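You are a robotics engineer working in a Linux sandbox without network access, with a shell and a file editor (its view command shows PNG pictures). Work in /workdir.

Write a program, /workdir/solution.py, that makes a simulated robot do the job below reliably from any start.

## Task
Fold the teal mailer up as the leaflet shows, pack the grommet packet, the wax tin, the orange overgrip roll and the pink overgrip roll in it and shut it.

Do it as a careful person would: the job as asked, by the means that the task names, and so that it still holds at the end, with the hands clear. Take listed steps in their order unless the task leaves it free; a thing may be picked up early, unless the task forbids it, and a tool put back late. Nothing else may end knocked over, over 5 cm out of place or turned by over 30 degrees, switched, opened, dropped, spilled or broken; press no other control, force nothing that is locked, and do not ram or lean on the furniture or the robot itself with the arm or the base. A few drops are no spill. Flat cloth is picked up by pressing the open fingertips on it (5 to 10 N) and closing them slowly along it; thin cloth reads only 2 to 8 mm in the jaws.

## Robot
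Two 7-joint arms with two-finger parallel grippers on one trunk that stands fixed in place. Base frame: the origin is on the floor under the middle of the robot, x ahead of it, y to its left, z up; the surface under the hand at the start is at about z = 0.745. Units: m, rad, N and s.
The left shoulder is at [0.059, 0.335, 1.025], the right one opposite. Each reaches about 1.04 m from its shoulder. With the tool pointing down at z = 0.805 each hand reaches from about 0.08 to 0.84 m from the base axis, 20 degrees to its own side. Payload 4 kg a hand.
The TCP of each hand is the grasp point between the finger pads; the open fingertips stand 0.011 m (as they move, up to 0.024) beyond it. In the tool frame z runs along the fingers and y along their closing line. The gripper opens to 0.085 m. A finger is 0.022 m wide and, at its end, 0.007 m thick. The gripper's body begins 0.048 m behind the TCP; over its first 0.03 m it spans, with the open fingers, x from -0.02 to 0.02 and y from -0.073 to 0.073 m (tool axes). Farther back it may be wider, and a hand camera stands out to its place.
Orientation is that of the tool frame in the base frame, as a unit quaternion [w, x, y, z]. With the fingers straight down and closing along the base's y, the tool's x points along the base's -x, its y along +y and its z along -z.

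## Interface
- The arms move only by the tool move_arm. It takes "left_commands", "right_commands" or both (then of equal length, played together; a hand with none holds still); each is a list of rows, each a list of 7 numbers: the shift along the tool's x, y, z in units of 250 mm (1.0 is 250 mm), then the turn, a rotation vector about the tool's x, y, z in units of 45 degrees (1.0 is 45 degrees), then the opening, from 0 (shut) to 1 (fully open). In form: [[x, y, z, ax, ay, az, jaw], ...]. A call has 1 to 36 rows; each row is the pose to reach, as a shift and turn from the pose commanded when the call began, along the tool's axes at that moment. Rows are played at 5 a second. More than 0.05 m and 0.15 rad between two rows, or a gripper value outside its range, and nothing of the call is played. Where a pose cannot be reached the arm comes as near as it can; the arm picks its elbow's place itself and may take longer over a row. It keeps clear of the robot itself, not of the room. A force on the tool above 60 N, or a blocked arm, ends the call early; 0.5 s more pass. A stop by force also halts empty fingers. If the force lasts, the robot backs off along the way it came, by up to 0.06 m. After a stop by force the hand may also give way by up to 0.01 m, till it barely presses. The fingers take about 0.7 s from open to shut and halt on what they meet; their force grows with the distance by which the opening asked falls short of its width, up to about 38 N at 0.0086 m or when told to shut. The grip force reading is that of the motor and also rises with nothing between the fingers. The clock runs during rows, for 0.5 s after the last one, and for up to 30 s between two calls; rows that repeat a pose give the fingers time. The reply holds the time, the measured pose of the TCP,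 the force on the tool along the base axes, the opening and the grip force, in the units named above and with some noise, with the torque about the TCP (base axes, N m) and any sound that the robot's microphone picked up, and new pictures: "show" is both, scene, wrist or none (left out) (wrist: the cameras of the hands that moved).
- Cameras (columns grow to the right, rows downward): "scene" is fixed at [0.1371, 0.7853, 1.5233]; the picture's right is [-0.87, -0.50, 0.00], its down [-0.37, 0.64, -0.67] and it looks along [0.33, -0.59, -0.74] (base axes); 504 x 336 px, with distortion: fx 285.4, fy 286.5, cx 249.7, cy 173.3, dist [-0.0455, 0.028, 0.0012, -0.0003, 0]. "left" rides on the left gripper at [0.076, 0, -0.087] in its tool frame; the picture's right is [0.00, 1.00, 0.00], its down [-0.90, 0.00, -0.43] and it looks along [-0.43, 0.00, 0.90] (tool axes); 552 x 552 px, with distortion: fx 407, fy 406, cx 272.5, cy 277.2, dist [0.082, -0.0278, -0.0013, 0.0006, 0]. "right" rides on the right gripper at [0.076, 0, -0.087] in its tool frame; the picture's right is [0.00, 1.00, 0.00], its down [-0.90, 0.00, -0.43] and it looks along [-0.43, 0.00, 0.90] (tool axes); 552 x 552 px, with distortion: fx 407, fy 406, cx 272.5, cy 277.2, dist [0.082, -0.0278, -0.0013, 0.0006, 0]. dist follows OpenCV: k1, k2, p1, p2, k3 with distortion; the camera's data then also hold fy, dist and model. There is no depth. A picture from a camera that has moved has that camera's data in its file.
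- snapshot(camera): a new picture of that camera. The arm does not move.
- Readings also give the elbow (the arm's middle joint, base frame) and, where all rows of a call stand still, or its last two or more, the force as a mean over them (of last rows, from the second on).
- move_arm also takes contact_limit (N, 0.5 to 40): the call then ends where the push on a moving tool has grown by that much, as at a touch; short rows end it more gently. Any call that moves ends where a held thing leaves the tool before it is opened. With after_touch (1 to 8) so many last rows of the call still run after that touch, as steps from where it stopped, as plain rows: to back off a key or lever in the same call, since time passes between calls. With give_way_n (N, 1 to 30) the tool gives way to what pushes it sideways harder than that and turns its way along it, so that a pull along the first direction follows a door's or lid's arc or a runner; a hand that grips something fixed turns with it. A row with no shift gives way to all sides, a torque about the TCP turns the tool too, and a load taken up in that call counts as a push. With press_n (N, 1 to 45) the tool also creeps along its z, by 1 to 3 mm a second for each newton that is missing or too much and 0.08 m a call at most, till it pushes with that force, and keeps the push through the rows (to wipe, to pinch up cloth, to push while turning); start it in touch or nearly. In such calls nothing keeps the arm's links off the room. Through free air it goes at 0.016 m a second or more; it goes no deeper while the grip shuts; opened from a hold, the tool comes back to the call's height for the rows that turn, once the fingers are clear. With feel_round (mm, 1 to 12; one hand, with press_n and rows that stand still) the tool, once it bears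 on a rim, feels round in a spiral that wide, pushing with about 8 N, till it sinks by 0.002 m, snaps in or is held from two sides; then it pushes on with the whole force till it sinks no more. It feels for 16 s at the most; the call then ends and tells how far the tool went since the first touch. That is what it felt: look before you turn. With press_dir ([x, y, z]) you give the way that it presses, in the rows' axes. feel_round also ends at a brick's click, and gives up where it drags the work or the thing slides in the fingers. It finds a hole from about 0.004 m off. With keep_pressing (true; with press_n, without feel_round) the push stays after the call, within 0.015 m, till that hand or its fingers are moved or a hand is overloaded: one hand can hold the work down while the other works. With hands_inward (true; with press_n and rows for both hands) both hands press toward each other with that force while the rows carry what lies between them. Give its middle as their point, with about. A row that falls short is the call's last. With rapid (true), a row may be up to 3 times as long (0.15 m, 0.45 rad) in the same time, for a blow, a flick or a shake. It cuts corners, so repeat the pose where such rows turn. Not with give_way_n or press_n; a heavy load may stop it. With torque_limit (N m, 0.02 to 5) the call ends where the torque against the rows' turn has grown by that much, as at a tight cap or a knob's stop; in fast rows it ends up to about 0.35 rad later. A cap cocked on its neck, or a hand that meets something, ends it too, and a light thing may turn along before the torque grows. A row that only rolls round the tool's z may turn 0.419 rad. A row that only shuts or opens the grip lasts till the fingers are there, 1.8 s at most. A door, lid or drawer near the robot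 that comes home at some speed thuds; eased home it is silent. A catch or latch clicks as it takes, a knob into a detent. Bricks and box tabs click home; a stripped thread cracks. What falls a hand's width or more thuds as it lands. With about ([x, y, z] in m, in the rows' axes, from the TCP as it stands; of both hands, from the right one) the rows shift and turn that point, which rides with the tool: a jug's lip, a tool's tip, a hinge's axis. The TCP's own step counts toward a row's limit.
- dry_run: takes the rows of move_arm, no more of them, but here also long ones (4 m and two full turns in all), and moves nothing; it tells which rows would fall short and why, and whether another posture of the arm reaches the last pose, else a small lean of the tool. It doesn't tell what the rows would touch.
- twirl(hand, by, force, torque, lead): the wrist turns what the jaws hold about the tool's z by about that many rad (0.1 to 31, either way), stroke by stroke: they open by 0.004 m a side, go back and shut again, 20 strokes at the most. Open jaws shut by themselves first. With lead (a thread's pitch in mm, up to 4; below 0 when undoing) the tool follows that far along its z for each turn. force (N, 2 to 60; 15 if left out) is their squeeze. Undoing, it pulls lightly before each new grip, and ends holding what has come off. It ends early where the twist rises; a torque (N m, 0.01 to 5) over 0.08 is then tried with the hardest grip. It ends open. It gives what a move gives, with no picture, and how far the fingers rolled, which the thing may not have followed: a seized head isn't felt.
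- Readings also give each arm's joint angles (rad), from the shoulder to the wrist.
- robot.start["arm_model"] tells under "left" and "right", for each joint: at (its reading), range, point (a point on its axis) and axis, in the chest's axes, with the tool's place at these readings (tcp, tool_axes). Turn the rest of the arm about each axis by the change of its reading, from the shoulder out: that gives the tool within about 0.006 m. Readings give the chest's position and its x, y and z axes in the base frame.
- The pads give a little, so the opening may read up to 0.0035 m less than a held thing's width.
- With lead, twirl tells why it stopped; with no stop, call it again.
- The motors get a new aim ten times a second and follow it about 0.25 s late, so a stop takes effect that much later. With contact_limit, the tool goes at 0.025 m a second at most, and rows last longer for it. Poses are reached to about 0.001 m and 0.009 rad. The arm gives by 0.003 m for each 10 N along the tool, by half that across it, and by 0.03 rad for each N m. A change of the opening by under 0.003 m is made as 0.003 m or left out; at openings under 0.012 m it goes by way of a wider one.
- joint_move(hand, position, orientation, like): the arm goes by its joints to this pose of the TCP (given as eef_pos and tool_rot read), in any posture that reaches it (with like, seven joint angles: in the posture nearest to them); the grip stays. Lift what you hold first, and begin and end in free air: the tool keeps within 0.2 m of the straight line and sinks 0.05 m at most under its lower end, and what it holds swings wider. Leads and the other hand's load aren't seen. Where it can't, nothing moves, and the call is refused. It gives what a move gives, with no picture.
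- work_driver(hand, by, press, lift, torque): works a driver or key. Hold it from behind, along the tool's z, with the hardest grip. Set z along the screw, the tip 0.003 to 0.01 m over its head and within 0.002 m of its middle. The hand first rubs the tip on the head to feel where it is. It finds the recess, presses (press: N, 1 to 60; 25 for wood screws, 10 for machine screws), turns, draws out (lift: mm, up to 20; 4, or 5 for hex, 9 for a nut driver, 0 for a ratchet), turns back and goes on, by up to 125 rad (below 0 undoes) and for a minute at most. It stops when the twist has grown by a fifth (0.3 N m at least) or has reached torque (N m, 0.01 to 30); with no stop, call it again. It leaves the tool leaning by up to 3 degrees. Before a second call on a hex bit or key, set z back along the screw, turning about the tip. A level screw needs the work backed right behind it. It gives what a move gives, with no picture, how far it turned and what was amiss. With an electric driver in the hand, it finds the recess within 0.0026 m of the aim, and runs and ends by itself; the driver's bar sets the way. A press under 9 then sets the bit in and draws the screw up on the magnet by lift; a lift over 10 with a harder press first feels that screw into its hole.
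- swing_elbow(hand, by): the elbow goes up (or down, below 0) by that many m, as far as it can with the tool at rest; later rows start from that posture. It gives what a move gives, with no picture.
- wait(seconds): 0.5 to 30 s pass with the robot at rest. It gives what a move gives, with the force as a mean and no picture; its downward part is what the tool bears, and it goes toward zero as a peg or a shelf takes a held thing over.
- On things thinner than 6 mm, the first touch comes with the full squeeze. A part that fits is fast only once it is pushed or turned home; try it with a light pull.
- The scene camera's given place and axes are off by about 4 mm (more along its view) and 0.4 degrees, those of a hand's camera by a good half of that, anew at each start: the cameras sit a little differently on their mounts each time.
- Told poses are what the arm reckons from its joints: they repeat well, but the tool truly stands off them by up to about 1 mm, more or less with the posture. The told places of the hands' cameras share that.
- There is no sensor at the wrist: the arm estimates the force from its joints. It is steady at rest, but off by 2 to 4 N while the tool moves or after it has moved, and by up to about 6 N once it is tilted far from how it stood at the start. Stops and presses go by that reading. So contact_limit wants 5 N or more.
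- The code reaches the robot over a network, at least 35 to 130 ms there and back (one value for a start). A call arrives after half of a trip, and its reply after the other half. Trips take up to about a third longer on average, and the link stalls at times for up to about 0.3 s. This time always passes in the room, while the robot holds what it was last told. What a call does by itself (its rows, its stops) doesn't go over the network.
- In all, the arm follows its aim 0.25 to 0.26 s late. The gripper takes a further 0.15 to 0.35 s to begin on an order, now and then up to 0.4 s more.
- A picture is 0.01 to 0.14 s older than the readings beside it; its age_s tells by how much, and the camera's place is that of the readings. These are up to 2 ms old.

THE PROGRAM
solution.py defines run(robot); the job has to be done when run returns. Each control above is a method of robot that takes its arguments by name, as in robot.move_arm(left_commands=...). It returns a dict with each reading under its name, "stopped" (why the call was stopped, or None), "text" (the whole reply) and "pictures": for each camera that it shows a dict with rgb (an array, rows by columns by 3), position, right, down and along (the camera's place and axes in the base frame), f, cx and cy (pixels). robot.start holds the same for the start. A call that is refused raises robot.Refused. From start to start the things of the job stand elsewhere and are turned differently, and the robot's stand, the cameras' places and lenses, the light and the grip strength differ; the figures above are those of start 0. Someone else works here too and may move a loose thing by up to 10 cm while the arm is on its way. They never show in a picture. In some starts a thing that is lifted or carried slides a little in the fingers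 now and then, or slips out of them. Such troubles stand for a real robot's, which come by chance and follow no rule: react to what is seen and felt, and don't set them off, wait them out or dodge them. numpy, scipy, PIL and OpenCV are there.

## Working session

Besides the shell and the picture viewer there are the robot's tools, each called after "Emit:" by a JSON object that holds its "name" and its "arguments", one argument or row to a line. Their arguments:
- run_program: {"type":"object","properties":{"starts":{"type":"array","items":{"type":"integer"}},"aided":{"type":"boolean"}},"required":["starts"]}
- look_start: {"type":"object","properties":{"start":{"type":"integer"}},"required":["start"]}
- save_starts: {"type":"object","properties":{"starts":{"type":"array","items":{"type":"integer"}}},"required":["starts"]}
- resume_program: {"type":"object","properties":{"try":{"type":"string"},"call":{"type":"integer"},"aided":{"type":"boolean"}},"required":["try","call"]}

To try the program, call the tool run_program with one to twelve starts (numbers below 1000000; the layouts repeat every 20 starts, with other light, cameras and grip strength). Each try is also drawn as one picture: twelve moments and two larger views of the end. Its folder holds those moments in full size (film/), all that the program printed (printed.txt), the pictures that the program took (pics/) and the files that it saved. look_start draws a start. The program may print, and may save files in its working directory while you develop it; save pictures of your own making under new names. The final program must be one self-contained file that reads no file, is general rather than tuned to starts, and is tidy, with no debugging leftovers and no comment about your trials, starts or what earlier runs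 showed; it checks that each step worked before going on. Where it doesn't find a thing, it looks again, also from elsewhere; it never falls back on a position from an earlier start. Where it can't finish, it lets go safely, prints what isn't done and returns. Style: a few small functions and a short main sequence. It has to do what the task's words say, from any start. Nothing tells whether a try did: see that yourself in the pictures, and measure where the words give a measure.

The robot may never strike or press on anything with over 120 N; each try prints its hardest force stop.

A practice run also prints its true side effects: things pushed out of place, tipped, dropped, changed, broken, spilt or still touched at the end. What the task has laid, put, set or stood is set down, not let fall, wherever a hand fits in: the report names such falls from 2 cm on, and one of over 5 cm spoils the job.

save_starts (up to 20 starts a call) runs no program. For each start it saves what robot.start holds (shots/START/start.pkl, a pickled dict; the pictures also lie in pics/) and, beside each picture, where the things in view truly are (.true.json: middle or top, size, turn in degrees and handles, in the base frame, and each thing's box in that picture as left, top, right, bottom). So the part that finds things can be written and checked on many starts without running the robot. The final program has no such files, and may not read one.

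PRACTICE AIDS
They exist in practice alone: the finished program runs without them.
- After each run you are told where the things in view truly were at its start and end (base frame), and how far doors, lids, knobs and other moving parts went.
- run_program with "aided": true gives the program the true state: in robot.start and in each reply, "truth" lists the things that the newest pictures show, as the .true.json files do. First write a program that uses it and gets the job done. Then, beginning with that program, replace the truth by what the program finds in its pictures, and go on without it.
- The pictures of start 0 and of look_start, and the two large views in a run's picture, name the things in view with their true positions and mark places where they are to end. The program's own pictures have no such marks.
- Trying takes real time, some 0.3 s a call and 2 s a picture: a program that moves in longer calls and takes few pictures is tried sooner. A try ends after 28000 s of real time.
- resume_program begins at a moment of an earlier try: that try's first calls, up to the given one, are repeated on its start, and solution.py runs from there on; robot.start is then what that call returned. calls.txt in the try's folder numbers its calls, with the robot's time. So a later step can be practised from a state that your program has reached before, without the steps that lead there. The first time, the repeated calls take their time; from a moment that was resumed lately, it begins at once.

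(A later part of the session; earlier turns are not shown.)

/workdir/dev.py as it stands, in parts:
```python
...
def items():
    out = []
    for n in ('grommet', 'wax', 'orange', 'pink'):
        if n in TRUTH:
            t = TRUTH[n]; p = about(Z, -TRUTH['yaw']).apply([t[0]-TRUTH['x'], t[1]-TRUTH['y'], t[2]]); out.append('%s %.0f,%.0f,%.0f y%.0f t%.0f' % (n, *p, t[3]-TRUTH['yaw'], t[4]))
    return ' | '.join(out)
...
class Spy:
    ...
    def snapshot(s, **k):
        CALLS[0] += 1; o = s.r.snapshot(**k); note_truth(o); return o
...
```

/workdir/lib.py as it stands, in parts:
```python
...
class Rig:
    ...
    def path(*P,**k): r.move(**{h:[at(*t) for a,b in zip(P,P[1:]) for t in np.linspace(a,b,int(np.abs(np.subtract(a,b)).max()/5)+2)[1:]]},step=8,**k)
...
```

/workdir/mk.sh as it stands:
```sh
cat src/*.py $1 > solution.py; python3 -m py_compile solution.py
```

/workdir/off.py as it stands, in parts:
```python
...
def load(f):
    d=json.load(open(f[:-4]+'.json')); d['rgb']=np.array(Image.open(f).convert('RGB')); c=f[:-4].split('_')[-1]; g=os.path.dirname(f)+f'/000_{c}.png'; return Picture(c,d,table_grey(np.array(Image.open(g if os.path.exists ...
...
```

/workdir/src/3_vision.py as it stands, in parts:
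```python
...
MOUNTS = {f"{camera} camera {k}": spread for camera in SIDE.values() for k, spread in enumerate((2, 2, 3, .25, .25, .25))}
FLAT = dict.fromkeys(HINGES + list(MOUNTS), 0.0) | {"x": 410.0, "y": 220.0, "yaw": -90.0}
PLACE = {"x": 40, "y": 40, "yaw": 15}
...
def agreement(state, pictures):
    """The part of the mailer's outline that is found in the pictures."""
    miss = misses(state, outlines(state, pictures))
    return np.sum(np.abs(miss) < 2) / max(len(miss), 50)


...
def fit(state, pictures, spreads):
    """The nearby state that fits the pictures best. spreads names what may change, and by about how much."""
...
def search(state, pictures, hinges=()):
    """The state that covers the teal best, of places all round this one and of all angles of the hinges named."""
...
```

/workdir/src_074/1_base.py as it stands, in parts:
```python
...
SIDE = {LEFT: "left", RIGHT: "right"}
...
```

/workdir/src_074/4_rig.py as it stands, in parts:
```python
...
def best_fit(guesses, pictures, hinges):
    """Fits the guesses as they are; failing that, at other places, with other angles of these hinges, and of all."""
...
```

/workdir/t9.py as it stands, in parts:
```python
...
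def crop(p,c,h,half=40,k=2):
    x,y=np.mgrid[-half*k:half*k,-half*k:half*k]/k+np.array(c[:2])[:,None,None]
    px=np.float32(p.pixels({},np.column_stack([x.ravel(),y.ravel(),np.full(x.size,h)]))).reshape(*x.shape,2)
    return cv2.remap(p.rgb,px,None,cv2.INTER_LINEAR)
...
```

```bash
cd /workdir && cat solution.py | sed -n 960,1260p
```

```text
def grips(rig, thing, spot):
    """The grips with which the right hand can take the thing where it stands, the handiest first."""
    gap, yaw = thing.width + 22, np.degrees(spot.turn.as_rotvec()[2])
    if inside(spot):
        fits = abs(spot.tip[0]) < 42 and (thing is not PACKET or abs(sin(yaw)) < 0.4)
        return [in_tray(*spot.tip[:2], gap - 10)] if fits else []
    turns = [(yaw + 165) % 180 - 165] if thing is PACKET else [-10, -55, -100, -145]
    poses = [Pose(spot.tip + 10 * Z, about(Z, turn) * in_tray(*SLOTS[thing.name]).turn, gap) for turn in turns]
    return [pose for pose in poses if 265 < np.linalg.norm(rig.to_room(pose.backed(334)).tip - RIGHT_SHOULDER) < 725]


def neighbours(rig, thing):
    """The middles and radii of discs that cover the other loose things in the right hand's view."""
    picture, discs = rig.picture("right"), []
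    for other in THINGS.values():
        if other is not thing and other.name not in rig.packed and (spot := locate(other, picture, rig.state)):
            spot, shifts = rig.to_mailer(spot), (-14, 0, 14) if other is PACKET else (0,)
            discs += [(spot.tip + spot.turn.apply(shift * Y), other.width / 2) for shift in shifts]
    return discs


def has_room(grip, discs):
    """Whether the open fingers come down clear of the discs."""
    corners = [[x, side * (grip.gap / 2 + y), 0] for side, x, y in product(SIDE, (-11, 0, 11), (0, 12))]
    corners = grip.tip + grip.turn.apply(corners)
    return all(np.linalg.norm((corners - middle)[:, :2], axis=1).min() > radius + 3 for middle, radius in discs)


def holds_thing(rig, thing):
    return thing.width - 10 < rig.measured(RIGHT).gap < thing.width + 4


def pick_up(rig, thing, spot):
    """Takes the thing, after a close look has shown that it is still there. Each new attempt comes from another side."""
    attempt, rig.attempts[thing.name] = rig.attempts[thing.name], rig.attempts[thing.name] + 1
    discs = neighbours(rig, thing) if attempt < 4 else []
    for _ in range(4):
        if not (choice := [grip for grip in grips(rig, thing, spot) if has_room(grip, discs)]):
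            raise Setback(f"the fingers can't get at the {thing.name}")
        grip = choice[attempt % len(choice)]
        last, spot = spot, sight(rig, thing, grip.backed(90), spot)
        if not spot:
            raise Setback(f"the {thing.name} is no longer where it was")
        if np.linalg.norm(spot.tip - last.tip) < 12:
            break
    choice = grips(rig, thing, spot) or [grip]
    grip = min(choice, key=lambda pose: (pose.turn.inv() * grip.turn).magnitude())
    rig.go(RIGHT, grip.backed(60), grip.backed(28))
    rig.go(RIGHT, grip, step=5, contact_limit=10)
    if rig.measured(RIGHT).tip[2] > grip.tip[2] + 4:
        raise Setback(f"something is in the way at the {thing.name}")
    rig.gripping = True
    rig.go(RIGHT, *[grip.opened(thing.width - 12)] * 2)
    if not holds_thing(rig, thing):
        raise Setback(f"the fingers missed the {thing.name}")


def follow_mailer(rig):
    """Takes note of the mailer's place if it has been moved."""
    pictures = [rig.picture("left")]
    found = fit(search(rig.state, pictures), pictures, PLACE)
    if agreement(found, pictures) > max(0.6, agreement(rig.state, pictures) + 0.25):
        rig.state = found


def set_down(rig, thing, pose):
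    """Lowers the thing till it stands, and lets go."""
    rig.go(RIGHT, pose.moved(z=-3), step=4, contact_limit=7)
    opened = rig.aimed(RIGHT).opened(thing.width + 7)
    rig.go(RIGHT, opened, opened)
    rig.go(RIGHT, opened.moved(z=30), Pose([*opened.tip[:2], 110], opened.turn, opened.gap), step=15)


def put_in(rig, thing):
    """Carries the thing to its slot, no higher than it must, and sets it down there."""
    held, slot = rig.aimed(RIGHT), in_tray(*SLOTS[thing.name], thing.width - 12)
    beside = Pose([175, slot.tip[1], 52], slot.turn, slot.gap)
    try:
        if inside(held):
            rig.go(RIGHT, held.moved(z=33), step=10)
        else:
            before = [Pose([side, -135, 52], held.turn, held.gap) for side in (held.tip[0], 175)] if held.tip[0] < 140 else []
            rig.go(RIGHT, Pose([*held.tip[:2], 52], held.turn, held.gap), *before, beside, step=18)
            follow_mailer(rig)
            rig.go(RIGHT, beside, beside.moved(-30, 0, 38), slot.moved(z=77), step=18)
        rig.go(RIGHT, slot.moved(z=33), step=15)
    except Setback:
        if holds_thing(rig, thing):
            here = rig.aimed(RIGHT)
            set_down(rig, thing, Pose([*here.tip[:2], 10], here.turn, slot.gap))
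        raise
    set_down(rig, thing, slot)


def pack(rig, name):
    """Puts one thing in its slot in the mailer and sees that it is there."""
    thing = THINGS[name]
    travel(rig, {LEFT: [WATCHING]})
    spot = find(rig, thing)
    for _ in range(3):
        if inside(spot) and not grips(rig, thing, spot):
            break
        pick_up(rig, thing, spot)
        put_in(rig, thing)
        spot = sight(rig, thing, OVER_MAILER, in_tray(*SLOTS[name]))
        if not spot or not inside(spot):
            raise Setback(f"the {name} is not in the mailer")
        if np.linalg.norm(spot.tip[:2] - SLOTS[name]) < 10:
            break
    rig.packed.add(name)


# ---------------------------------------------------------------- shutting

def wing_grip(side, lid, angle, along=87, gap=0):
    """A wing taken from above, the fingers along the lid."""
    wing = wing_panel(lid_panel(lid), side, angle)
    return Pose(wing.at(35, along), aim(-wing.across, -wing.along), gap)


def tuck_grip(lid, angle, x=62, gap=0):
    """The tuck flap taken from its right end."""
    tuck = tuck_panel(lid_panel(lid), angle)
    return Pose(tuck.at(38, x), aim(-X, -tuck.along), gap)


def leave_wing(rig, side, lid):
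    clear = wing_grip(side, lid, 89, 120, 15)
    rig.go(side, wing_grip(side, lid, 89), *[wing_grip(side, lid, 89, gap=15)] * 3)
    rig.go(side, clear, Pose(clear.moved(side * 80, 0, 20).tip, wing_grip(side, lid - 15, 89).turn, 15), step=15)


def hold_left_wall(rig):
    held = touching(np.array([-108, 40, 64.5]), Z, tilt(-15, 8, X))
    travel(rig, {LEFT: [Pose([-185, 10, 160], tilt(-15, -5, X + Y)), held.moved(-15, 0, 52), held.moved(z=17)]})
    hold(rig, LEFT, held, 30, [-0.05, -0.25, -1])


def fold_lid(rig):
    """Folds both wings in, brings them inside the side walls with the lid, and creases the lid and the tuck flap."""
    rig.expected = {"lid": 40, "tuck": 44, "left wing": 87, "right wing": 87}
    lid, tuck = rig.state["lid"], rig.state["tuck"]
    wings = {side: rig.state[name + " wing"] for side, name in SIDE.items()}
    waiting = {side: wing_grip(side, lid, wings[side], 140, 34) for side in SIDE}
    travel(rig, {side: [Pose([side * 170, -20, 225], DOWN, 34), waiting[side].moved(side * 25, -45, 12), waiting[side]]
                 for side in SIDE})
    check_place(rig)
    pinch(rig, {side: [wing_grip(side, lid, wings[side], gap=34)] for side in SIDE})
    rig.together({side: [wing_grip(side, *key) for key in between((lid, wings[side]), (lid, 95), steps=19)[1:]
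                         + between((lid, 95), (27, 95), (42, 91), steps=7)[1:]] for side in SIDE})
    leave_wing(rig, RIGHT, 42)
    travel(rig, {RIGHT: [Pose([200, -60, 190], lean(RIGHT, 0, 50), 42), tuck_grip(42, tuck, 130, 42)]})
    pinch(rig, {RIGHT: [tuck_grip(42, tuck, gap=42)]})
    leave_wing(rig, LEFT, 42)
    hold_left_wall(rig)
    rig.go(RIGHT, *(tuck_grip(*key) for key in between((41, tuck), (72, 4), (42, 8), (44, 90), (40, 46), steps=11)[1:]))
    rig.go(RIGHT, *[tuck_grip(40, 46, gap=21)] * 3, tuck_grip(40, 46, 125, 21), step=15)
    travel(rig, {RIGHT: [Pose([190, -70, 220], lean(RIGHT, 0, 50))]})
    release(rig, LEFT)


def astride(lid, tuck, slope=None, gap=None, clear=0, on_lid=False):
    """Open fingers astride the lid's front edge, one on the tuck flap and one on the lid."""
    front, back = tuck_panel(lid_panel(lid), tuck).at(35, 0, -1.5 - clear), lid_panel(lid).at(80, 0, -1.5)
    if slope is None:
        slope, gap = np.degrees(np.arctan2(*(back - front)[:0:-1])), np.linalg.norm(back - front)
    line, up = swing(Y, Z, slope)
    middle = back - line * gap / 2 if on_lid else front + line * gap / 2
    return Pose(middle + 3 * up, about(X, slope) * tilt(17, 0, -X), gap)


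def tuck_in(rig):
    """Folds the tuck flap well under, leads it in behind the front wall and brings the lid most of the way down."""
    rig.expected = {"lid": 84, "tuck": 96, "left wing": 89, "right wing": 89}
    lid, tuck = min(rig.state["lid"], 46) - 1, rig.state["tuck"]
    first = astride(lid, tuck, -3, 75, clear=12)
    travel(rig, {RIGHT: [Pose([150, -70, 230], tilt(35, -5, 0.6 * Y - X), 42), first.moved(30, -10, 35)]})
    check_place(rig)
    hold_left_wall(rig)
    folding = between((lid, tuck, -3, 75), (lid + 5, 72, 0, 70), (lid / 2 + 30, 96, 3, 60))
    rig.go(RIGHT, first, *(astride(*key) for key in folding), step=6)
    rig.go(RIGHT, *(astride(*key) for key in between((lid / 2 + 30, 96), (55, 120), (64, 121), (72, 115))[1:]), step=6)
    if rig.give(RIGHT) > 7:
        raise Setback("the tuck flap has met the front wall")
    lowering = between((72, 22, 55), (74, 18, 66), (82, 8, 70), (87, 3, 70))[1:]
    rig.go(RIGHT, *(astride(angle, 100, slope, gap, on_lid=True) for angle, slope, gap in lowering), step=6)
    travel(rig, {RIGHT: [rig.aimed(RIGHT).moved(z=45), rig.aimed(RIGHT).moved(60, -10, 120)]})
    release(rig, LEFT)


def reopen_lid(rig):
    """Lifts the lid by the edge of its tuck flap, which has come down outside the front wall."""
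    rig.expected = {"lid": 40, "tuck": rig.state["tuck"] + 8, "left wing": 86, "right wing": 86}

    def lifting(lid):
        edge = tuck_panel(lid_panel(lid), rig.state["tuck"]).at(56.5, 52)
        return Pose([edge[0], edge[1] + 4, max(13, edge[2] - 26)], lean(RIGHT, -8, 30))
    path = [lifting(lid) for lid in np.linspace(rig.state["lid"], 42, 12)]
    travel(rig, {RIGHT: [path[0].moved(110, -10, 150), path[0].moved(70, 0, 25)]})
    check_place(rig)
    hold_left_wall(rig)
    rig.go(RIGHT, path[0].moved(45), *path, path[-1].moved(z=-25), path[-1].moved(80, 0, -25), step=10)
    release(rig, LEFT)


def press_lid(rig):
    """Presses the lid's front down flush."""
    rig.expected = {"lid": 91, "tuck": 89}
    pressing = touching(lid_panel(90).at(108, 10, -1.5), Z, tilt(17, -5, -X))
    travel(rig, {RIGHT: [pressing.moved(60, -20, 130), pressing.moved(z=55)]})
    check_place(rig)
    rig.go(RIGHT, pressing.moved(z=35), pressing.moved(z=-6), step=4)
    rig.go(RIGHT, pressing.moved(z=15), pressing.moved(60, -20, 120), step=15)


# ---------------------------------------------------------------- the job

FOLDING_PLACE, PACKING_PLACE, SHUTTING_PLACE = (446, 308, -81), (440, 240, -82), (540, 165, -87)


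def at(rig, place, *step):
    """The step if the mailer stands about at the place for it, else the drag that brings it there."""
    there = np.all(np.abs([rig.state[name] - wanted for name, wanted in zip(PLACE, place)]) < [13, 13, 6])
    return step if there else (drag, place)


def least_ear(rig, side):
    return min(rig.state[f"{SIDE[side]} {end} ear"] for end in ("back", "front"))


def back_wall(rig):
    if rig.state["back"] < 45:
        return (lift_wing,) if rig.state["left wing"] < 22 else (fold_back,)


def front_wall(rig):
    if rig.state["front"] < 50:
        return at(rig, FOLDING_PLACE, fold_front)


def ears(rig):
    for side in (RIGHT, LEFT):
        if least_ear(rig, side) < 50:
            return at(rig, FOLDING_PLACE, fold_ears, side)


def side_walls(rig):
    sides = [side for side in SIDE if not (locked(rig.state, side) and side in rig.seated)]
    lying = [side for side in sides if rig.state[SIDE[side] + " outer"] < 30]
    if sides:
        return at(rig, FOLDING_PLACE, *((stand_side, lying[0]) if lying else (roll_side, sides[0])))


def packing(rig):
    if waiting := [name for name in THINGS if name not in rig.packed]:
        return at(rig, PACKING_PLACE, pack, min(waiting, key=lambda name: rig.attempts[name] // 2))


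def shutting(rig):
    lid, tuck = rig.state["lid"], rig.state["tuck"]
    if min(lid, tuck) < 28:
        return at(rig, SHUTTING_PLACE, fold_lid)
    if lid < 52:
        return (tuck_in,)
    if tuck < 75:
        return (reopen_lid,)
    if lid < 88.5:
        return (press_lid,)


def carry_out(rig, stage):
    """Does the steps that the stage asks for till it asks for none, and looks after each what came of it."""
    tries = Counter()
    while step := stage(rig):
        tries[step] += 1
        if tries[step] > 7:
            raise Setback(f"the step '{step[0].__name__}' does not work")
        try:
            step[0](rig, *step[1:])
        except Setback as setback:
            print(f"Setback in '{step[0].__name__}': {setback}.")
            back_off(rig)
        look(rig)


def run(robot):
    rig, stages = Rig(robot), [back_wall, front_wall, ears, side_walls, packing, shutting]
    try:
        survey(rig)
        while stages:
            carry_out(rig, stages[0])
            stages.pop(0)
        print("The mailer is folded, packed and shut.")
    except (Setback, robot.Refused) as setback:
        back_off(rig)
        print(f"Not done: {', '.join(stage.__name__.replace('_', ' ') for stage in stages)} ({setback}).")
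```

```bash
cd /workdir && ls runs/074_start1000/pics/*.png | xargs -n1 basename | tr '\n' ' '; echo; sed -n '1,3p' runs/074_start1000/calls.txt | cut -c1-200; wc -l runs/074_start1000/calls.txt
```

```text
000_left.png 000_right.png 000_scene.png 007_left.png 008_right.png 013_left.png 014_right.png 019_left.png 020_right.png 023_scene.png 024_left.png 025_right.png 048_left.png 049_right.png 052_scene.png 053_left.png 054_right.png 075_left.png 076_right.png 079_scene.png 080_left.png 081_right.png 091_left.png 092_right.png 094_scene.png 095_left.png 096_right.png 118_left.png 119_right.png 121_scene.png 122_left.png 123_right.png 141_left.png 142_right.png 144_scene.png 145_left.png 146_right.png 165_left.png 166_right.png 168_scene.png 169_left.png 170_right.png 195_left.png 196_right.png 198_scene.png 199_left.png 200_right.png 224_left.png 225_right.png 228_scene.png 229_left.png 230_right.png 234_scene.png 235_right.png 256_left.png 257_right.png 260_scene.png 261_left.png 262_right.png 290_left.png 291_right.png 293_scene.png 294_left.png 295_right.png 303_left.png 304_right.png 308_right.png 309_right.png 312_right.png 318_left.png 326_right.png 331_left.png 332_right.png 336_right.png 337_right.png 340_right.png 351_left.png 352_right.png 357_right.png 358_right.png 361_right.png 371_left.png 372_right.png 376_right.png 377_right.png 380_right.png 386_left.png 394_right.png 398_left.png 399_right.png 403_right.png 404_right.png 407_right.png 413_left.png 421_right.png 425_left.png 426_right.png 430_right.png 431_right.png 435_right.png 445_left.png 446_right.png 450_right.png 451_right.png 454_right.png 465_left.png 466_right.png 470_right.png 473_right.png 478_left.png 486_right.png 491_left.png 492_right.png 494_scene.png 495_left.png 496_right.png 504_left.png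 505_right.png 507_scene.png 508_left.png 509_right.png 535_left.png 536_right.png 538_scene.png 539_left.png 540_right.png 554_left.png 555_right.png 557_scene.png 558_left.png 559_right.png 565_left.png 566_right.png 
1 1.8 s joint_move
2 3.3 s joint_move
3 6.3 s move_arm
519 runs/074_start1000/calls.txt
```

```bash
cd /workdir && python3 - <<'E'
from PIL import Image, ImageDraw
d='runs/074_start1000/pics/'
n=['308','312','326','336','340','357','361','376','380','394','403','407','421','430','435','450','454','470','473','486']
W=276
im=Image.new('RGB',(W*5,W*4))
for i,k in enumerate(n):
    p=Image.open(d+k+'_right.png').convert('RGB').resize((W,W))
    ImageDraw.Draw(p).text((4,4),k,fill=(255,255,0))
    im.paste(p,(W*(i%5),W*(i//5)))
im.save('/tmp/m1000.png')
E
```

```text
(no output)
```

View /tmp/m1000.png

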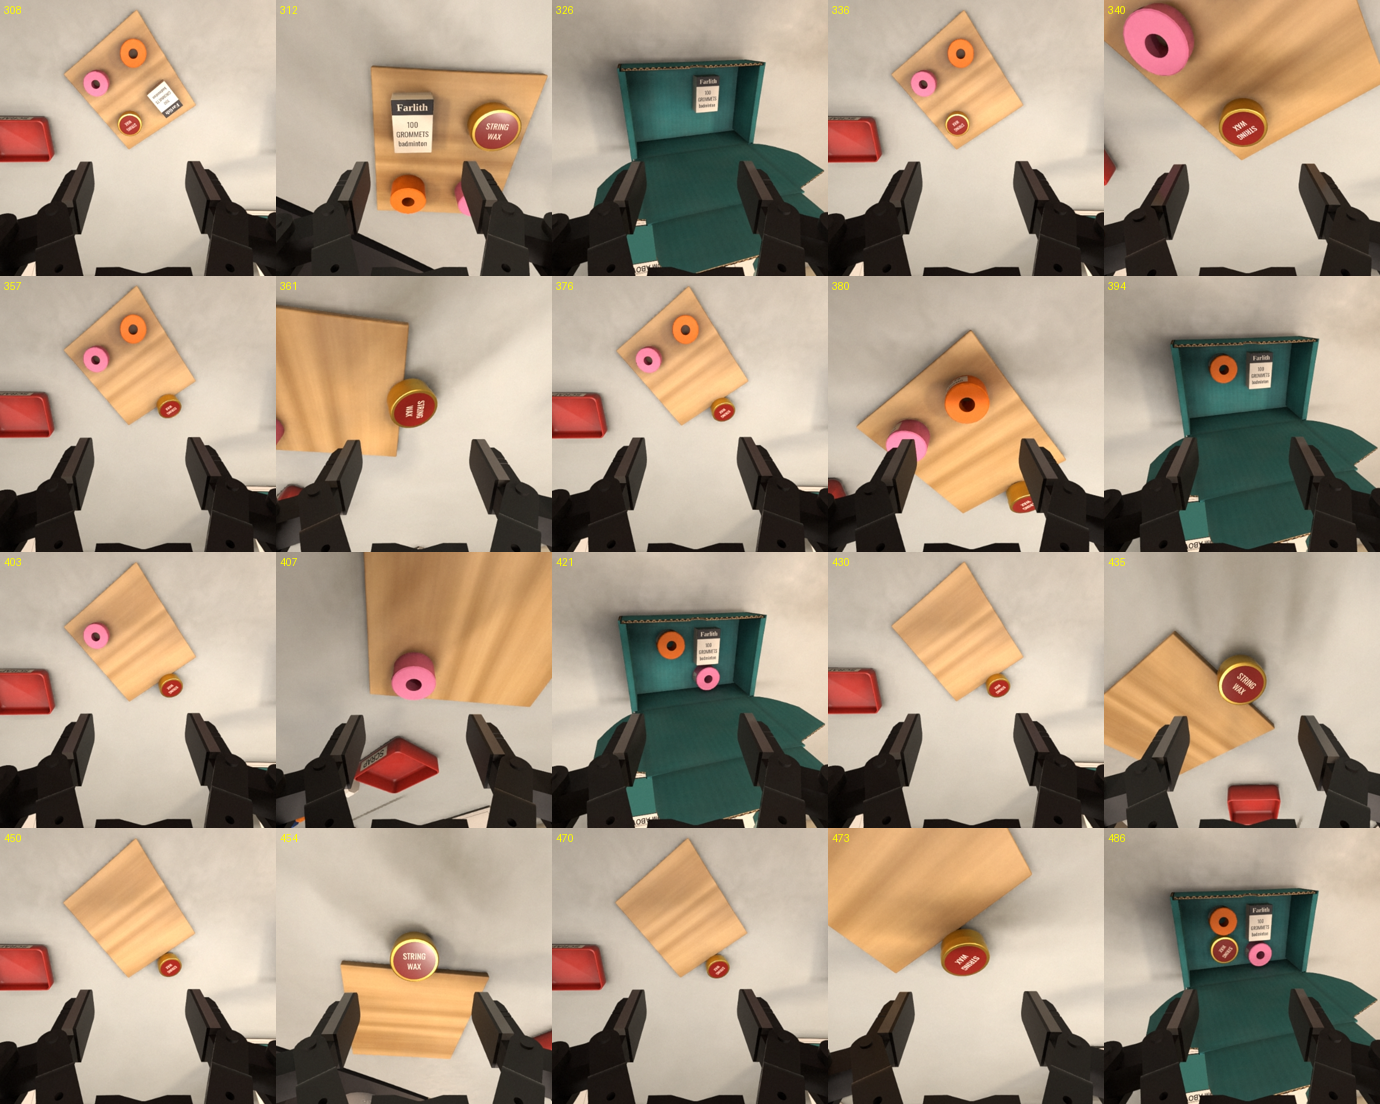

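```bash
cd /workdir && cat res.py; cat dev.py | head -120; python3 - <<'E'
from PIL import Image, ImageDraw
import glob, os, re
W=330
im=Image.new('RGB',(W*4,W*3))
for i,d in enumerate(sorted(glob.glob('runs/074_start*'))):
    fs=sorted(glob.glob(d+'/pics/*.png'))
    # last lone right picture before the drag to the shutting place
    names=[os.path.basename(f)[:-4] for f in fs]
    nums={int(n.split('_')[0]):n.split('_')[1] for n in names}
    lone=[k for k,v in nums.items() if v=='right' and (k-1) not in nums and (k+1) not in nums]
    k=max(lone)
    p=Image.open(f'{d}/pics/{k:03d}_right.png').convert('RGB').crop((60,40,492,400)).resize((W,W*360//432))
    ImageDraw.Draw(p).text((4,4),d[-4:]+' '+str(k),fill=(255,0,0))
    im.paste(p,(W*(i%4),275*(i//4)))
im.crop((0,0,W*4,825)).save('/tmp/packed.png')
E
```

```text
"res.py RUN CALL [more python]: builds solution.py for a resume at that look"
import sys,json,os,glob
run,call=sys.argv[1],int(sys.argv[2]); os.system('sh mk.sh dev.py')
st=[json.loads(l) for l in open(f'runs/{run}/states.txt')]; st=[s for s in st if s['call']<=call][-1]
open('solution.py','a').write('RESUME = %r\n'%{k:round(v,3) for k,v in st['state'].items()}+'\n'.join(sys.argv[3:])+'\n')
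print('state from call',st['call'])


# ================= dev logging
import inspect, json, time
np.set_printoptions(precision=1, suppress=True, linewidth=250)
LOG = open('log.txt', 'w'); CALLS = [0]; TRUTH = {}; RESUME = None; PACKED = []; STOP = None; SHOW = None; HOW = 'scene'
SHORT = {'back':'B','front':'F','lid':'L','tuck':'K'} | {f'{n} {p}': n[0]+q for n in SIDE.values() for p, q in zip(("back ear", "front ear", "wing", "outer", "top", "inner"), ('be','fe','W','O','T','I'))}
def say(*a): print(*a, file=LOG, flush=True)
def note_truth(reply):
    t = reply.get('truth') or []
    for x in (t['things'] if isinstance(t, dict) else t):
        n = x['name']
        if n == 'teal mailer': TRUTH.update(x=1000*x['centre'][0], y=1000*x['centre'][1], yaw=x['yaw'], tilt=x['tilt'])
        elif 'now' in x and n.startswith('teal mailer'):
            n = n[12:].replace('lid wing', 'wing').replace('wall top', 'top').replace(' wall', '').replace(' flap', ''); TRUTH[n] = x['now']
        elif n.split()[-1] in ('roll', 'tin', 'packet'): TRUTH[n.split()[0]] = [round(1000*x['centre'][0]), round(1000*x['centre'][1]), round(1000*x['centre'][2]-745), x['yaw'], x['tilt']]
def true_line(): return ' '.join('%s=%.0f' % (SHORT.get(k, k), TRUTH[k]) for k in ['x', 'y', 'yaw', 'tilt'] + HINGES if abs(TRUTH.get(k, 0)) > .6)
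def items():
    out = []
    for n in ('grommet', 'wax', 'orange', 'pink'):
        if n in TRUTH:
            t = TRUTH[n]; p = about(Z, -TRUTH['yaw']).apply([t[0]-TRUTH['x'], t[1]-TRUTH['y'], t[2]]); out.append('%s %.0f,%.0f,%.0f y%.0f t%.0f' % (n, *p, t[3]-TRUTH['yaw'], t[4]))
    return ' | '.join(out)
def where():
    f = [f for f in inspect.stack(0)[2:] if f.function not in ('play', 'together', 'go', 'travel', 'move_arm', 'reset', '<listcomp>', 'pictures_from')]
    return '%s:%d' % (f[0].function, f[0].lineno)
class Spy:
    def __init__(s, robot): s.r = robot; s.start = robot.start; s.Refused = robot.Refused; s.rig = None
    def move_arm(s, **k):
        w = where()
        if SHOW and w.split(':')[0] in SHOW: k['show'] = HOW
        o = s.r.move_arm(**k); CALLS[0] += 1; s.w = w; s.k = k; s.o = o
        return o
    def joint_move(s, **k):
        CALLS[0] += 1; o = s.r.joint_move(**k)
        if CALLS[0] < 3 or o['stopped']: say('#%d joint_move' % CALLS[0], k['hand'], o['time'], o[k['hand']+'_joint angles'], o['stopped'])
        return o
    def snapshot(s, **k):
        CALLS[0] += 1; o = s.r.snapshot(**k); note_truth(o); return o
    def __getattr__(s, n): return getattr(s.r, n)
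_play = Rig.play
def play(self, rows, **options):
    try: _play(self, rows, **options)
    finally:
        s = self.robot; o = self.reply; out = []
        for h in SIDE:
            if h in rows or h in self.holds:
                m = self.measured(h); a = self.to_mailer(rows[h][-1]) if h in rows else self.aimed(h); q = o[SIDE[h]+'_joint angles']
                out.append('%s%s' % (SIDE[h][0].upper(), '%s d%s g%.0f' % (m.tip.round().astype(int), m.tip-a.tip, m.gap) if h in rows else 'hold') + ' F%s' % about(Z, -self.state['yaw']).apply(o[SIDE[h]+'_ft_force']).round().astype(int) + (' q%s' % q if abs(q[6]) > 2.95 or abs(q[5]) > 1.95 or not .15 < q[3] < 2.45 else ''))
        extra = [l[:260] for l in o['text'].split('\n') if not l.startswith(('left_', 'right_', 'chest', 'time', 'left joints', 'right joints', 'truth', 'stops so far'))]
        if s.k.get('show'): note_truth(o); extra.append('TRUE ' + true_line())
        say('#%d' % CALLS[0], s.w, *out, *extra)
Rig.play = play
def report(name, f):
    def g(rig, *a):
        if name == 'survey' and RESUME:
            rig.state = RESUME; rig.packed = set(PACKED); rig.seated = {s for s in SIDE if locked(RESUME, s)}
            for c in ('scene', 'left', 'right'): rig.greys[c] = table_grey(rig.robot.snapshot(camera=c)['pictures'][c]['rgb'])
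            return look(rig)
        t = time.process_time(); before = dict(rig.state); ex = dict(rig.expected)
        try: return f(rig, *a)
        finally:
            st = rig.state; d = ' '.join('%s%+.1f' % (SHORT.get(k, k), st[k]-TRUTH[k]) for k in ['x', 'y', 'yaw'] + HINGES if k in TRUTH and (k in PLACE or abs(st[k]-TRUTH[k]) > 2.5))
            say('==%s #%d t=%.0f cpu=%.1f' % (name, CALLS[0], rig.reply['time'], time.process_time()-t), 'TRUE', true_line(), '| ERR' if TRUTH else '', d if TRUTH else ' '.join('%s=%.0f' % (SHORT.get(k, k), st[k]) for k in ['x', 'y', 'yaw'] + HINGES if abs(st[k]) > 1))
            if 'x' in TRUTH and locked(st, RIGHT): say('   items', items())
            say('   joints', *[rig.reply[n+'_'+k] for n in SIDE.values() for k in ('joint angles', 'elbow')])
            open('states.txt', 'a').write(json.dumps(dict(call=CALLS[0], name=name, before=before, expected=ex, state=st, truth=TRUTH)) + '\n')
            if STOP and STOP(rig): raise SystemExit
    return g
look = report('look', look); survey = report('survey', survey)
_sight = sight
def sight(rig, thing, pose, near=None):
    spot = _sight(rig, thing, pose, near); t = TRUTH.get(thing.name.split()[0]); r = spot and rig.to_room(spot)
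    say('~~sight #%d' % CALLS[0], thing.name, r and (r.tip, round(np.degrees(r.turn.as_rotvec()[2]))), 'true', t, 'err', r and t and r.tip + thing.height / 2 * Z - t[:3])
    return spot
_go = Rig.go; SPLIT = {}
def go(self, hand, *poses, **options):
    n = SPLIT.get(inspect.currentframe().f_back.f_code.co_name)
    for k in range(0, len(poses), n or 999): _go(self, hand, *poses[k:k + (n or 999)], **options)
Rig.go = go
_back_off = back_off; SETBACKS = [0]; MAXSET = 2
def back_off(rig):
    _back_off(rig); SETBACKS[0] += 1
    if SETBACKS[0] == MAXSET: look(rig); raise SystemExit
_run = run
V = {}; VARIANTS = {}
def run(robot):
    note_truth(robot.start); V.update(VARIANTS.get(round(TRUTH.get('x', 0)), next(iter(VARIANTS.values()), {}))); say('variant', V)
    with suppress(SystemExit): _run(Spy(robot))
```

View /tmp/packed.png

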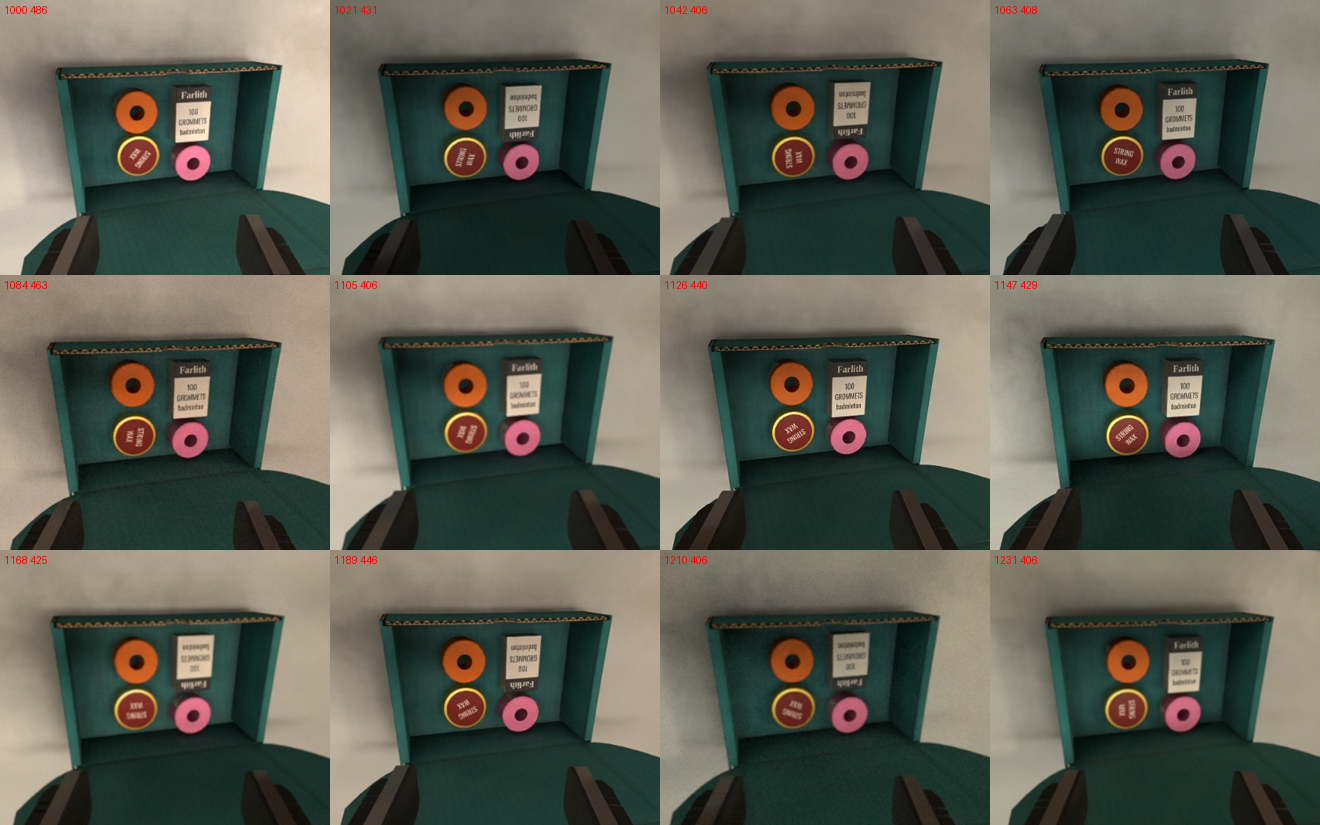

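```bash
cd /workdir && awk 'NR>=275 && NR<=350' runs/074_start1000/calls.txt | cut -c1-60 | paste - - - ; cat runs/074_start1000/pics/361_right.json | head -c 900; echo; cat runs/074_start1000/pics/357_right.json | head -c 300
```

```text
275 485.4 s move_arm	276 487.2 s move_arm	277 488.2 s move_arm
278 494.4 s move_arm	279 494.4 s snapshot	280 499.0 s move_arm
281 500.1 s move_arm	282 502.7 s move_arm	283 504.2 s move_arm
284 506.2 s move_arm	285 507.6 s move_arm	286 508.4 s joint_move
287 508.5 s snapshot	288 512.0 s move_arm	289 512.8 s joint_move
290 513.6 s joint_move	291 513.7 s snapshot	292 513.8 s snapshot
293 515.6 s move_arm	294 517.6 s move_arm	295 518.4 s joint_move
296 518.5 s snapshot	297 518.7 s snapshot	298 520.5 s move_arm
299 521.4 s joint_move	300 521.5 s snapshot	301 522.7 s move_arm
302 524.5 s move_arm	303 526.0 s move_arm	304 528.4 s move_arm
305 529.4 s move_arm	306 531.1 s move_arm	307 533.1 s move_arm
308 534.9 s move_arm	309 535.7 s joint_move	310 536.5 s joint_move
311 536.6 s snapshot	312 536.7 s snapshot	313 538.5 s move_arm
314 540.5 s move_arm	315 541.3 s joint_move	316 541.4 s snapshot
317 541.6 s snapshot	318 543.8 s move_arm	319 544.7 s joint_move
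320 544.8 s snapshot	321 546.0 s move_arm	322 547.8 s move_arm
323 548.8 s move_arm	324 549.8 s move_arm	325 551.6 s move_arm
326 553.6 s move_arm	327 555.8 s move_arm	328 556.5 s joint_move
329 557.4 s joint_move	330 557.5 s snapshot	331 557.6 s snapshot
332 559.4 s move_arm	333 561.3 s move_arm	334 562.1 s joint_move
335 562.2 s snapshot	336 562.4 s snapshot	337 564.8 s move_arm
338 565.6 s joint_move	339 565.6 s snapshot	340 566.9 s move_arm
341 568.7 s move_arm	342 570.2 s move_arm	343 574.4 s move_arm
344 574.5 s snapshot	345 577.6 s move_arm	346 578.8 s move_arm
347 581.2 s move_arm	348 582.2 s move_arm	349 584.2 s move_arm
350 585.5 s move_arm		
{"position": [0.389, -0.0241, 0.9234], "right": [0.731, 0.6823, 0.0018], "down": [0.5205, -0.5594, 0.6452], "along": [0.4412, -0.4707, -0.764], "f": 407.0, "cx": 272.5, "cy": 277.2, "fy": 406.0, "dist": [0.082, -0.0278, -0.0013, 0.0006, 0], "model": "radial", "age_s": 0.093}
{"position": [0.3042, -0.1807, 1.1487], "right": [-0.0029, 1.0, 0.0005], "down": [0.9014, 0.0024, 0.433], "along": [0.433, 0.0017, -0.9014], "f": 407.0, "cx": 272.5, "cy": 277.2, "fy": 406.0, "dist": [0.082, -0.0278, -0.0013, 0.0006, 0], "model": "radial", "age_s": 0.12}
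```

```bash
cd /workdir && cat > solution.py <<'E'
def run(robot):
    s = robot.start
    print({k: v for k, v in s.items() if k.startswith('right') or k in ('stopped', 'time')})
    print(s['text'][:1500])
    print([t for t in (s.get('truth') or []) if 'tin' in str(t)][:1] if isinstance(s.get('truth'), list) else '')
    for _ in range(3):
        o = robot.wait(seconds=0.5)
        print(o['time'], o['right_grip_width'], o['right_grip_force'], o['right_ft_force'])
    robot.snapshot(camera='right')
E
```

```text
(no output)
```

Emit:
{"name": "resume_program", "arguments": {
  "try": "074_start1000",
  "call": 323,
  "aided": true
}}

```text
start 1000: the program ran to its end; ended at 552 s after 4 calls; force stops 0; side effects: ml wax is still touched; picture: runs/075_start1000/film.png
truly, at the start (base frame, m): teal mailer middle [0.356, 0.292, 0.746], turned -71.0 degrees; grommet packet middle [0.403, -0.127, 0.765], turned -50.0 degrees; teal mailer inside top [0.36, 0.293, 0.748], turned -71.0 degrees; wax tin middle [0.453, -0.195, 0.764], turned -54.0 degrees; orange overgrip roll middle [0.322, -0.187, 0.767], turned -54.0 degrees; pink overgrip roll middle [0.372, -0.254, 0.767], turned -34.0 degrees; order board middle [0.389, -0.189, 0.749], turned -54.0 degrees; teal mailer right back ear middle [0.49, 0.2, 0.746], turned to 0.0 degrees (shut 90.0, open 0.0); red scrap tray middle [0.491, -0.425, 0.759], turned -90.0 degrees; teal mailer back wall middle [0.449, 0.324, 0.746], turned to -0.0 degrees (shut 90.0, open 0.0); teal mailer right lid wing middle [0.579, 0.246, 0.746], turned to 0.0 degrees (shut 90.0, open 0.0); teal mailer right outer wall middle [0.4, 0.164, 0.746], turned to 0.0 degrees (shut 90.0, open 0.0); teal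 mailer lid middle [0.54, 0.355, 0.746], turned to 0.0 degrees (shut 90.0, open 0.0); teal mailer right wall top middle [0.411, 0.131, 0.746], turned to 0.0 degrees (shut 90.0, open 0.0); teal mailer right inner wall middle [0.422, 0.099, 0.746], turned to 0.0 degrees (shut 90.0, open 0.0); teal mailer tuck flap middle [0.628, 0.385, 0.746], turned to -0.0 degrees (shut 90.0, open 0.0)
truly, at the end (base frame, m): teal mailer middle [0.438, 0.239, 0.746], turned -82.0 degrees; grommet packet middle [0.417, 0.267, 0.759], turned 98.0 degrees; teal mailer inside top [0.442, 0.24, 0.748], turned -82.0 degrees; wax tin middle [0.476, -0.11, 0.763], turned -45.0 degrees; orange overgrip roll middle [0.322, -0.187, 0.767], turned -54.0 degrees; pink overgrip roll middle [0.372, -0.254, 0.767], turned -34.0 degrees; order board middle [0.389, -0.189, 0.749], turned -54.0 degrees; teal mailer left lid wing middle [0.486, 0.363, 0.876], turned to 3.0 degrees (shut 90.0, open 0.0); teal mailer tuck flap middle [0.504, 0.248, 0.967], turned to 0.1 degrees (shut 90.0, open 0.0); teal mailer right outer wall middle [0.453, 0.137, 0.778], turned to 89.6 degrees (shut 90.0, open 0.0); teal mailer right wall top middle [0.452, 0.14, 0.809], turned to 93.1 degrees (shut 90.0, open 0.0); teal mailer right inner wall middle [0.452, 0.144, 0.778], turned to 86.2 degrees (shut 90.0, open 0.0); teal mailer right back ear middle [0.488, 0.145, 0.776], turned to 89.6 degrees (shut 90.0, open 0.0); teal mailer right lid wing middle [0.52, 0.134, 0.876], turned to -0.0 degrees (shut 90.0, open 0.0); teal mailer left wall top middle [0.424, 0.338, 0.809], turned to 92.6 degrees (shut 90.0, open 0.0); teal mailer lid middle [0.503, 0.248, 0.874], turned to -1.1 degrees (shut 90.0, open 0.0)
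truly, parts that move: teal mailer right back ear turns from 90 (shut) to 0 (open) degrees: 0 at the start, -1.2 to 154 on the way, 89.6 at the end; teal mailer back wall turns from 90 (shut) to 0 (open) degrees: -0 at the start, -0.1 to 94.2 on the way, 90.7 at the end; teal mailer right lid wing turns from 90 (shut) to 0 (open) degrees: 0 at the start, 0 to 0.3 on the way, -0 at the end; teal mailer right outer wall turns from 90 (shut) to 0 (open) degrees: 0 at the start, 0 to 90.4 on the way, 89.6 at the end; teal mailer lid turns from 90 (shut) to 0 (open) degrees: 0 at the start, -1.1 to 4.1 on the way, -1.1 at the end; teal mailer right wall top turns from 90 (shut) to 0 (open) degrees: 0 at the start, 0 to 99.2 on the way, 93.1 at the end; teal mailer right inner wall turns from 90 (shut) to 0 (open) degrees: 0 at the start, 0 to 103.2 on the way, 86.2 at the end; teal mailer tuck flap turns from 90 (shut) to 0 (open) degrees: -0 at the start, -0 to 0.2 on the way, 0.1 at the end
{'stopped': None, 'time': 548.8, 'right_eef_pos': [0.4662, -0.1063, 0.7901], 'right_tool_rot': [0.118, 0.394, 0.91, -0.047], 'right_ft_force': [-1.8, 0.7, 7.5], 'right_torque': [0.08, 0.11, 0.0], 'right_grip_width': 0.0377, 'right_grip_force': 2.2, 'right_joint angles': [0.253, 0.813, -0.649, 1.822, 0.988, 0.897, 0.841], 'right_elbow': [0.355, -0.2609, 1.3171], "right joints allow a turn about the tool's z of": [5.76, -2.443]}
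time: 548.8
left_eef_pos: [0.3626, 0.4212, 1.0556]
left_tool_rot: [-0.045, -0.463, 0.815, -0.346]
left_ft_force: [-0.2, 0.0, 0.8]
left_torque: [0.34, -0.19, 0.25]
left_grip_width: 0.0
left_grip_force: 21.4
left_joint angles: [-1.641, 1.227, -2.087, 1.843, 0.576, 1.414, 1.667]
left_elbow: [0.0179, 0.722, 1.1722]
right_eef_pos: [0.4662, -0.1063, 0.7901]
right_tool_rot: [0.118, 0.394, 0.91, -0.047]
right_ft_force: [-1.8, 0.7, 7.5]
right_torque: [0.08, 0.11, 0.0]
right_grip_width: 0.0377
right_grip_force: 2.2
right_joint angles: [0.253, 0.813, -0.649, 1.822, 0.988, 0.897, 0.841]
right_elbow: [0.355, -0.2609, 1.3171]
right joints allow a turn about the tool's z of: [5.76, -2.443]
chest position: [-0.0001, -0.0, 1.0248]
chest axes: [[1.0, 0.0, 0.0001], [0.0, 1.0, 0.0], [-0.0001, 0.0, 1.0]]
[{'name': 'wax tin', 'centre': [0.476, -0.11, 0.763], 'size': [0.049, 0.049, 0.021], 'yaw': -45.0, 'tilt': 22, 'foot_top_z': [0.741, 0.785]}]
549.9 0.0371 2.6 [-1.5, 0.8, 7.4]
551.0 0.0371 2.5 [-1.4, 0.9, 7.4]
552.0 0.0371 2.1 [-1.4, 0.8, 7.3]
```

```bash
cd /workdir && sh mk.sh && cmp solution.py final_074.py; cat off.py; grep -n "in_tray\|10 \* Z\|, 52\|z=77\|z=33\|, 10\]" src/6_pack.py; awk 'NR>=330 && NR<=400' runs/074_start1189/calls.txt | head -0; ls runs/074_start1189/pics/*_right.png | xargs -n1 basename | tr '\n' ' '
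```

```text
import json,glob,os,time,sys
from PIL import Image
from solution import *
np.set_printoptions(precision=1,suppress=True,linewidth=200)
def load(f):
    d=json.load(open(f[:-4]+'.json')); d['rgb']=np.array(Image.open(f).convert('RGB')); c=f[:-4].split('_')[-1]; g=os.path.dirname(f)+f'/000_{c}.png'; return Picture(c,d,table_grey(np.array(Image.open(g if os.path.exists(g) else f).convert('RGB'))))
def groups(run):
    "yields (kind,[files]) in order"
    F=sorted(glob.glob(f'runs/{run}/pics/*.png'),key=lambda f:int(os.path.basename(f).split('_')[0])); F=[f for f in F if not os.path.basename(f).startswith('000')]; i=0
    while i<len(F):
        n=3 if 'scene' in F[i] else 2
        yield ('check' if n==3 else 'look',F[i:i+n]); i+=n
def states(run): return [json.loads(l) for l in open(f'runs/{run}/states.txt')]
def draw(p,st,more=()):
    im=np.uint8(np.clip(p.rgb*150,0,255)).copy(); im[~p.clear]//=2
    for s,c in ((st,(255,0,0)),*more):
        sh=mailer_shape(s)
        for face in np.split(np.int32(np.round(16*p.pixels(s,p.facing(sh)))),PANEL_ENDS[:-1]): cv2.polylines(im,[face],True,c,1,cv2.LINE_AA,4)
    return cv2.resize(im,(int(im.shape[1]*552/im.shape[0]),552))
def sheet(ims,name='v/a.png'): Image.fromarray(np.hstack(ims)).save(name)
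31:def in_tray(x, y, gap=0):
41:        return [in_tray(*spot.tip[:2], gap - 10)] if fits else []
43:    poses = [Pose(spot.tip + 10 * Z, about(Z, turn) * in_tray(*SLOTS[thing.name]).turn, gap) for turn in turns]
111:    held, slot = rig.aimed(RIGHT), in_tray(*SLOTS[thing.name], thing.width - 12)
112:    beside = Pose([175, slot.tip[1], 52], slot.turn, slot.gap)
115:            rig.go(RIGHT, held.moved(z=33), step=10)
117:            before = [Pose([side, -135, 52], held.turn, held.gap) for side in (held.tip[0], 175)] if held.tip[0] < 140 else []
118:            rig.go(RIGHT, Pose([*held.tip[:2], 52], held.turn, held.gap), *before, beside, step=18)
120:            rig.go(RIGHT, beside, beside.moved(-30, 0, 38), slot.moved(z=77), step=18)
121:        rig.go(RIGHT, slot.moved(z=33), step=15)
125:            set_down(rig, thing, Pose([*here.tip[:2], 10], here.turn, slot.gap))
140:        spot = sight(rig, thing, OVER_MAILER, in_tray(*SLOTS[name]))
000_right.png 008_right.png 014_right.png 019_right.png 024_right.png 049_right.png 054_right.png 076_right.png 081_right.png 092_right.png 096_right.png 119_right.png 123_right.png 142_right.png 146_right.png 165_right.png 170_right.png 196_right.png 200_right.png 226_right.png 231_right.png 246_right.png 250_right.png 255_right.png 277_right.png 281_right.png 310_right.png 314_right.png 323_right.png 327_right.png 328_right.png 331_right.png 345_right.png 350_right.png 355_right.png 356_right.png 359_right.png 370_right.png 374_right.png 375_right.png 379_right.png 392_right.png 397_right.png 402_right.png 403_right.png 406_right.png 419_right.png 424_right.png 429_right.png 430_right.png 433_right.png 446_right.png 451_right.png 456_right.png 465_right.png 469_right.png 496_right.png 500_right.png 516_right.png 520_right.png 527_right.png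 
```

```bash
cd /workdir && python3 - <<'E'
from PIL import Image, ImageDraw
d='runs/074_start1189/pics/'
n=['355','359','374','379','392']
W=276
im=Image.new('RGB',(W*5,W))
for i,k in enumerate(n):
    p=Image.open(d+k+'_right.png').convert('RGB').resize((W,W))
    ImageDraw.Draw(p).text((4,4),k,fill=(255,255,0))
    im.paste(p,(W*(i%5),W*(i//5)))
im.save('/tmp/m1189.png')
E
cat > st1000.py <<'E'
from off import *
d='runs/074_start1000/pics/'
P=[load(d+n+'.png') for n in '007_left 008_right 013_left 014_right 019_left 020_right'.split()]
st=fit(search(dict(FLAT),P),P,PLACE); st=fit(st,P,PLACE|MOUNTS)
print([round(agreement(st,[p]),2) for p in P], st['x'],st['y'],st['yaw'])
st|=dict(x=438,y=239,yaw=-82,back=90,front=90,lid=-1)|{f'{n} {p}':90 for n in SIDE.values() for p in ('outer','top','inner','back ear','front ear')}
Q=[load(d+n+'.png') for n in '351_left 352_right'.split()]
st=best_fit([st],Q,[]); print(agreement(st,Q))
json.dump({k:round(float(v),3) for k,v in st.items()},open('st1000.json','w'))
E
python3 st1000.py
```

```text
[np.float64(0.98), np.float64(0.96), np.float64(0.95), np.float64(0.95), np.float64(0.96), np.float64(1.0)] 357.6474581275375 290.7695334077202 -71.01354916056322
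0.9554655870445344
```

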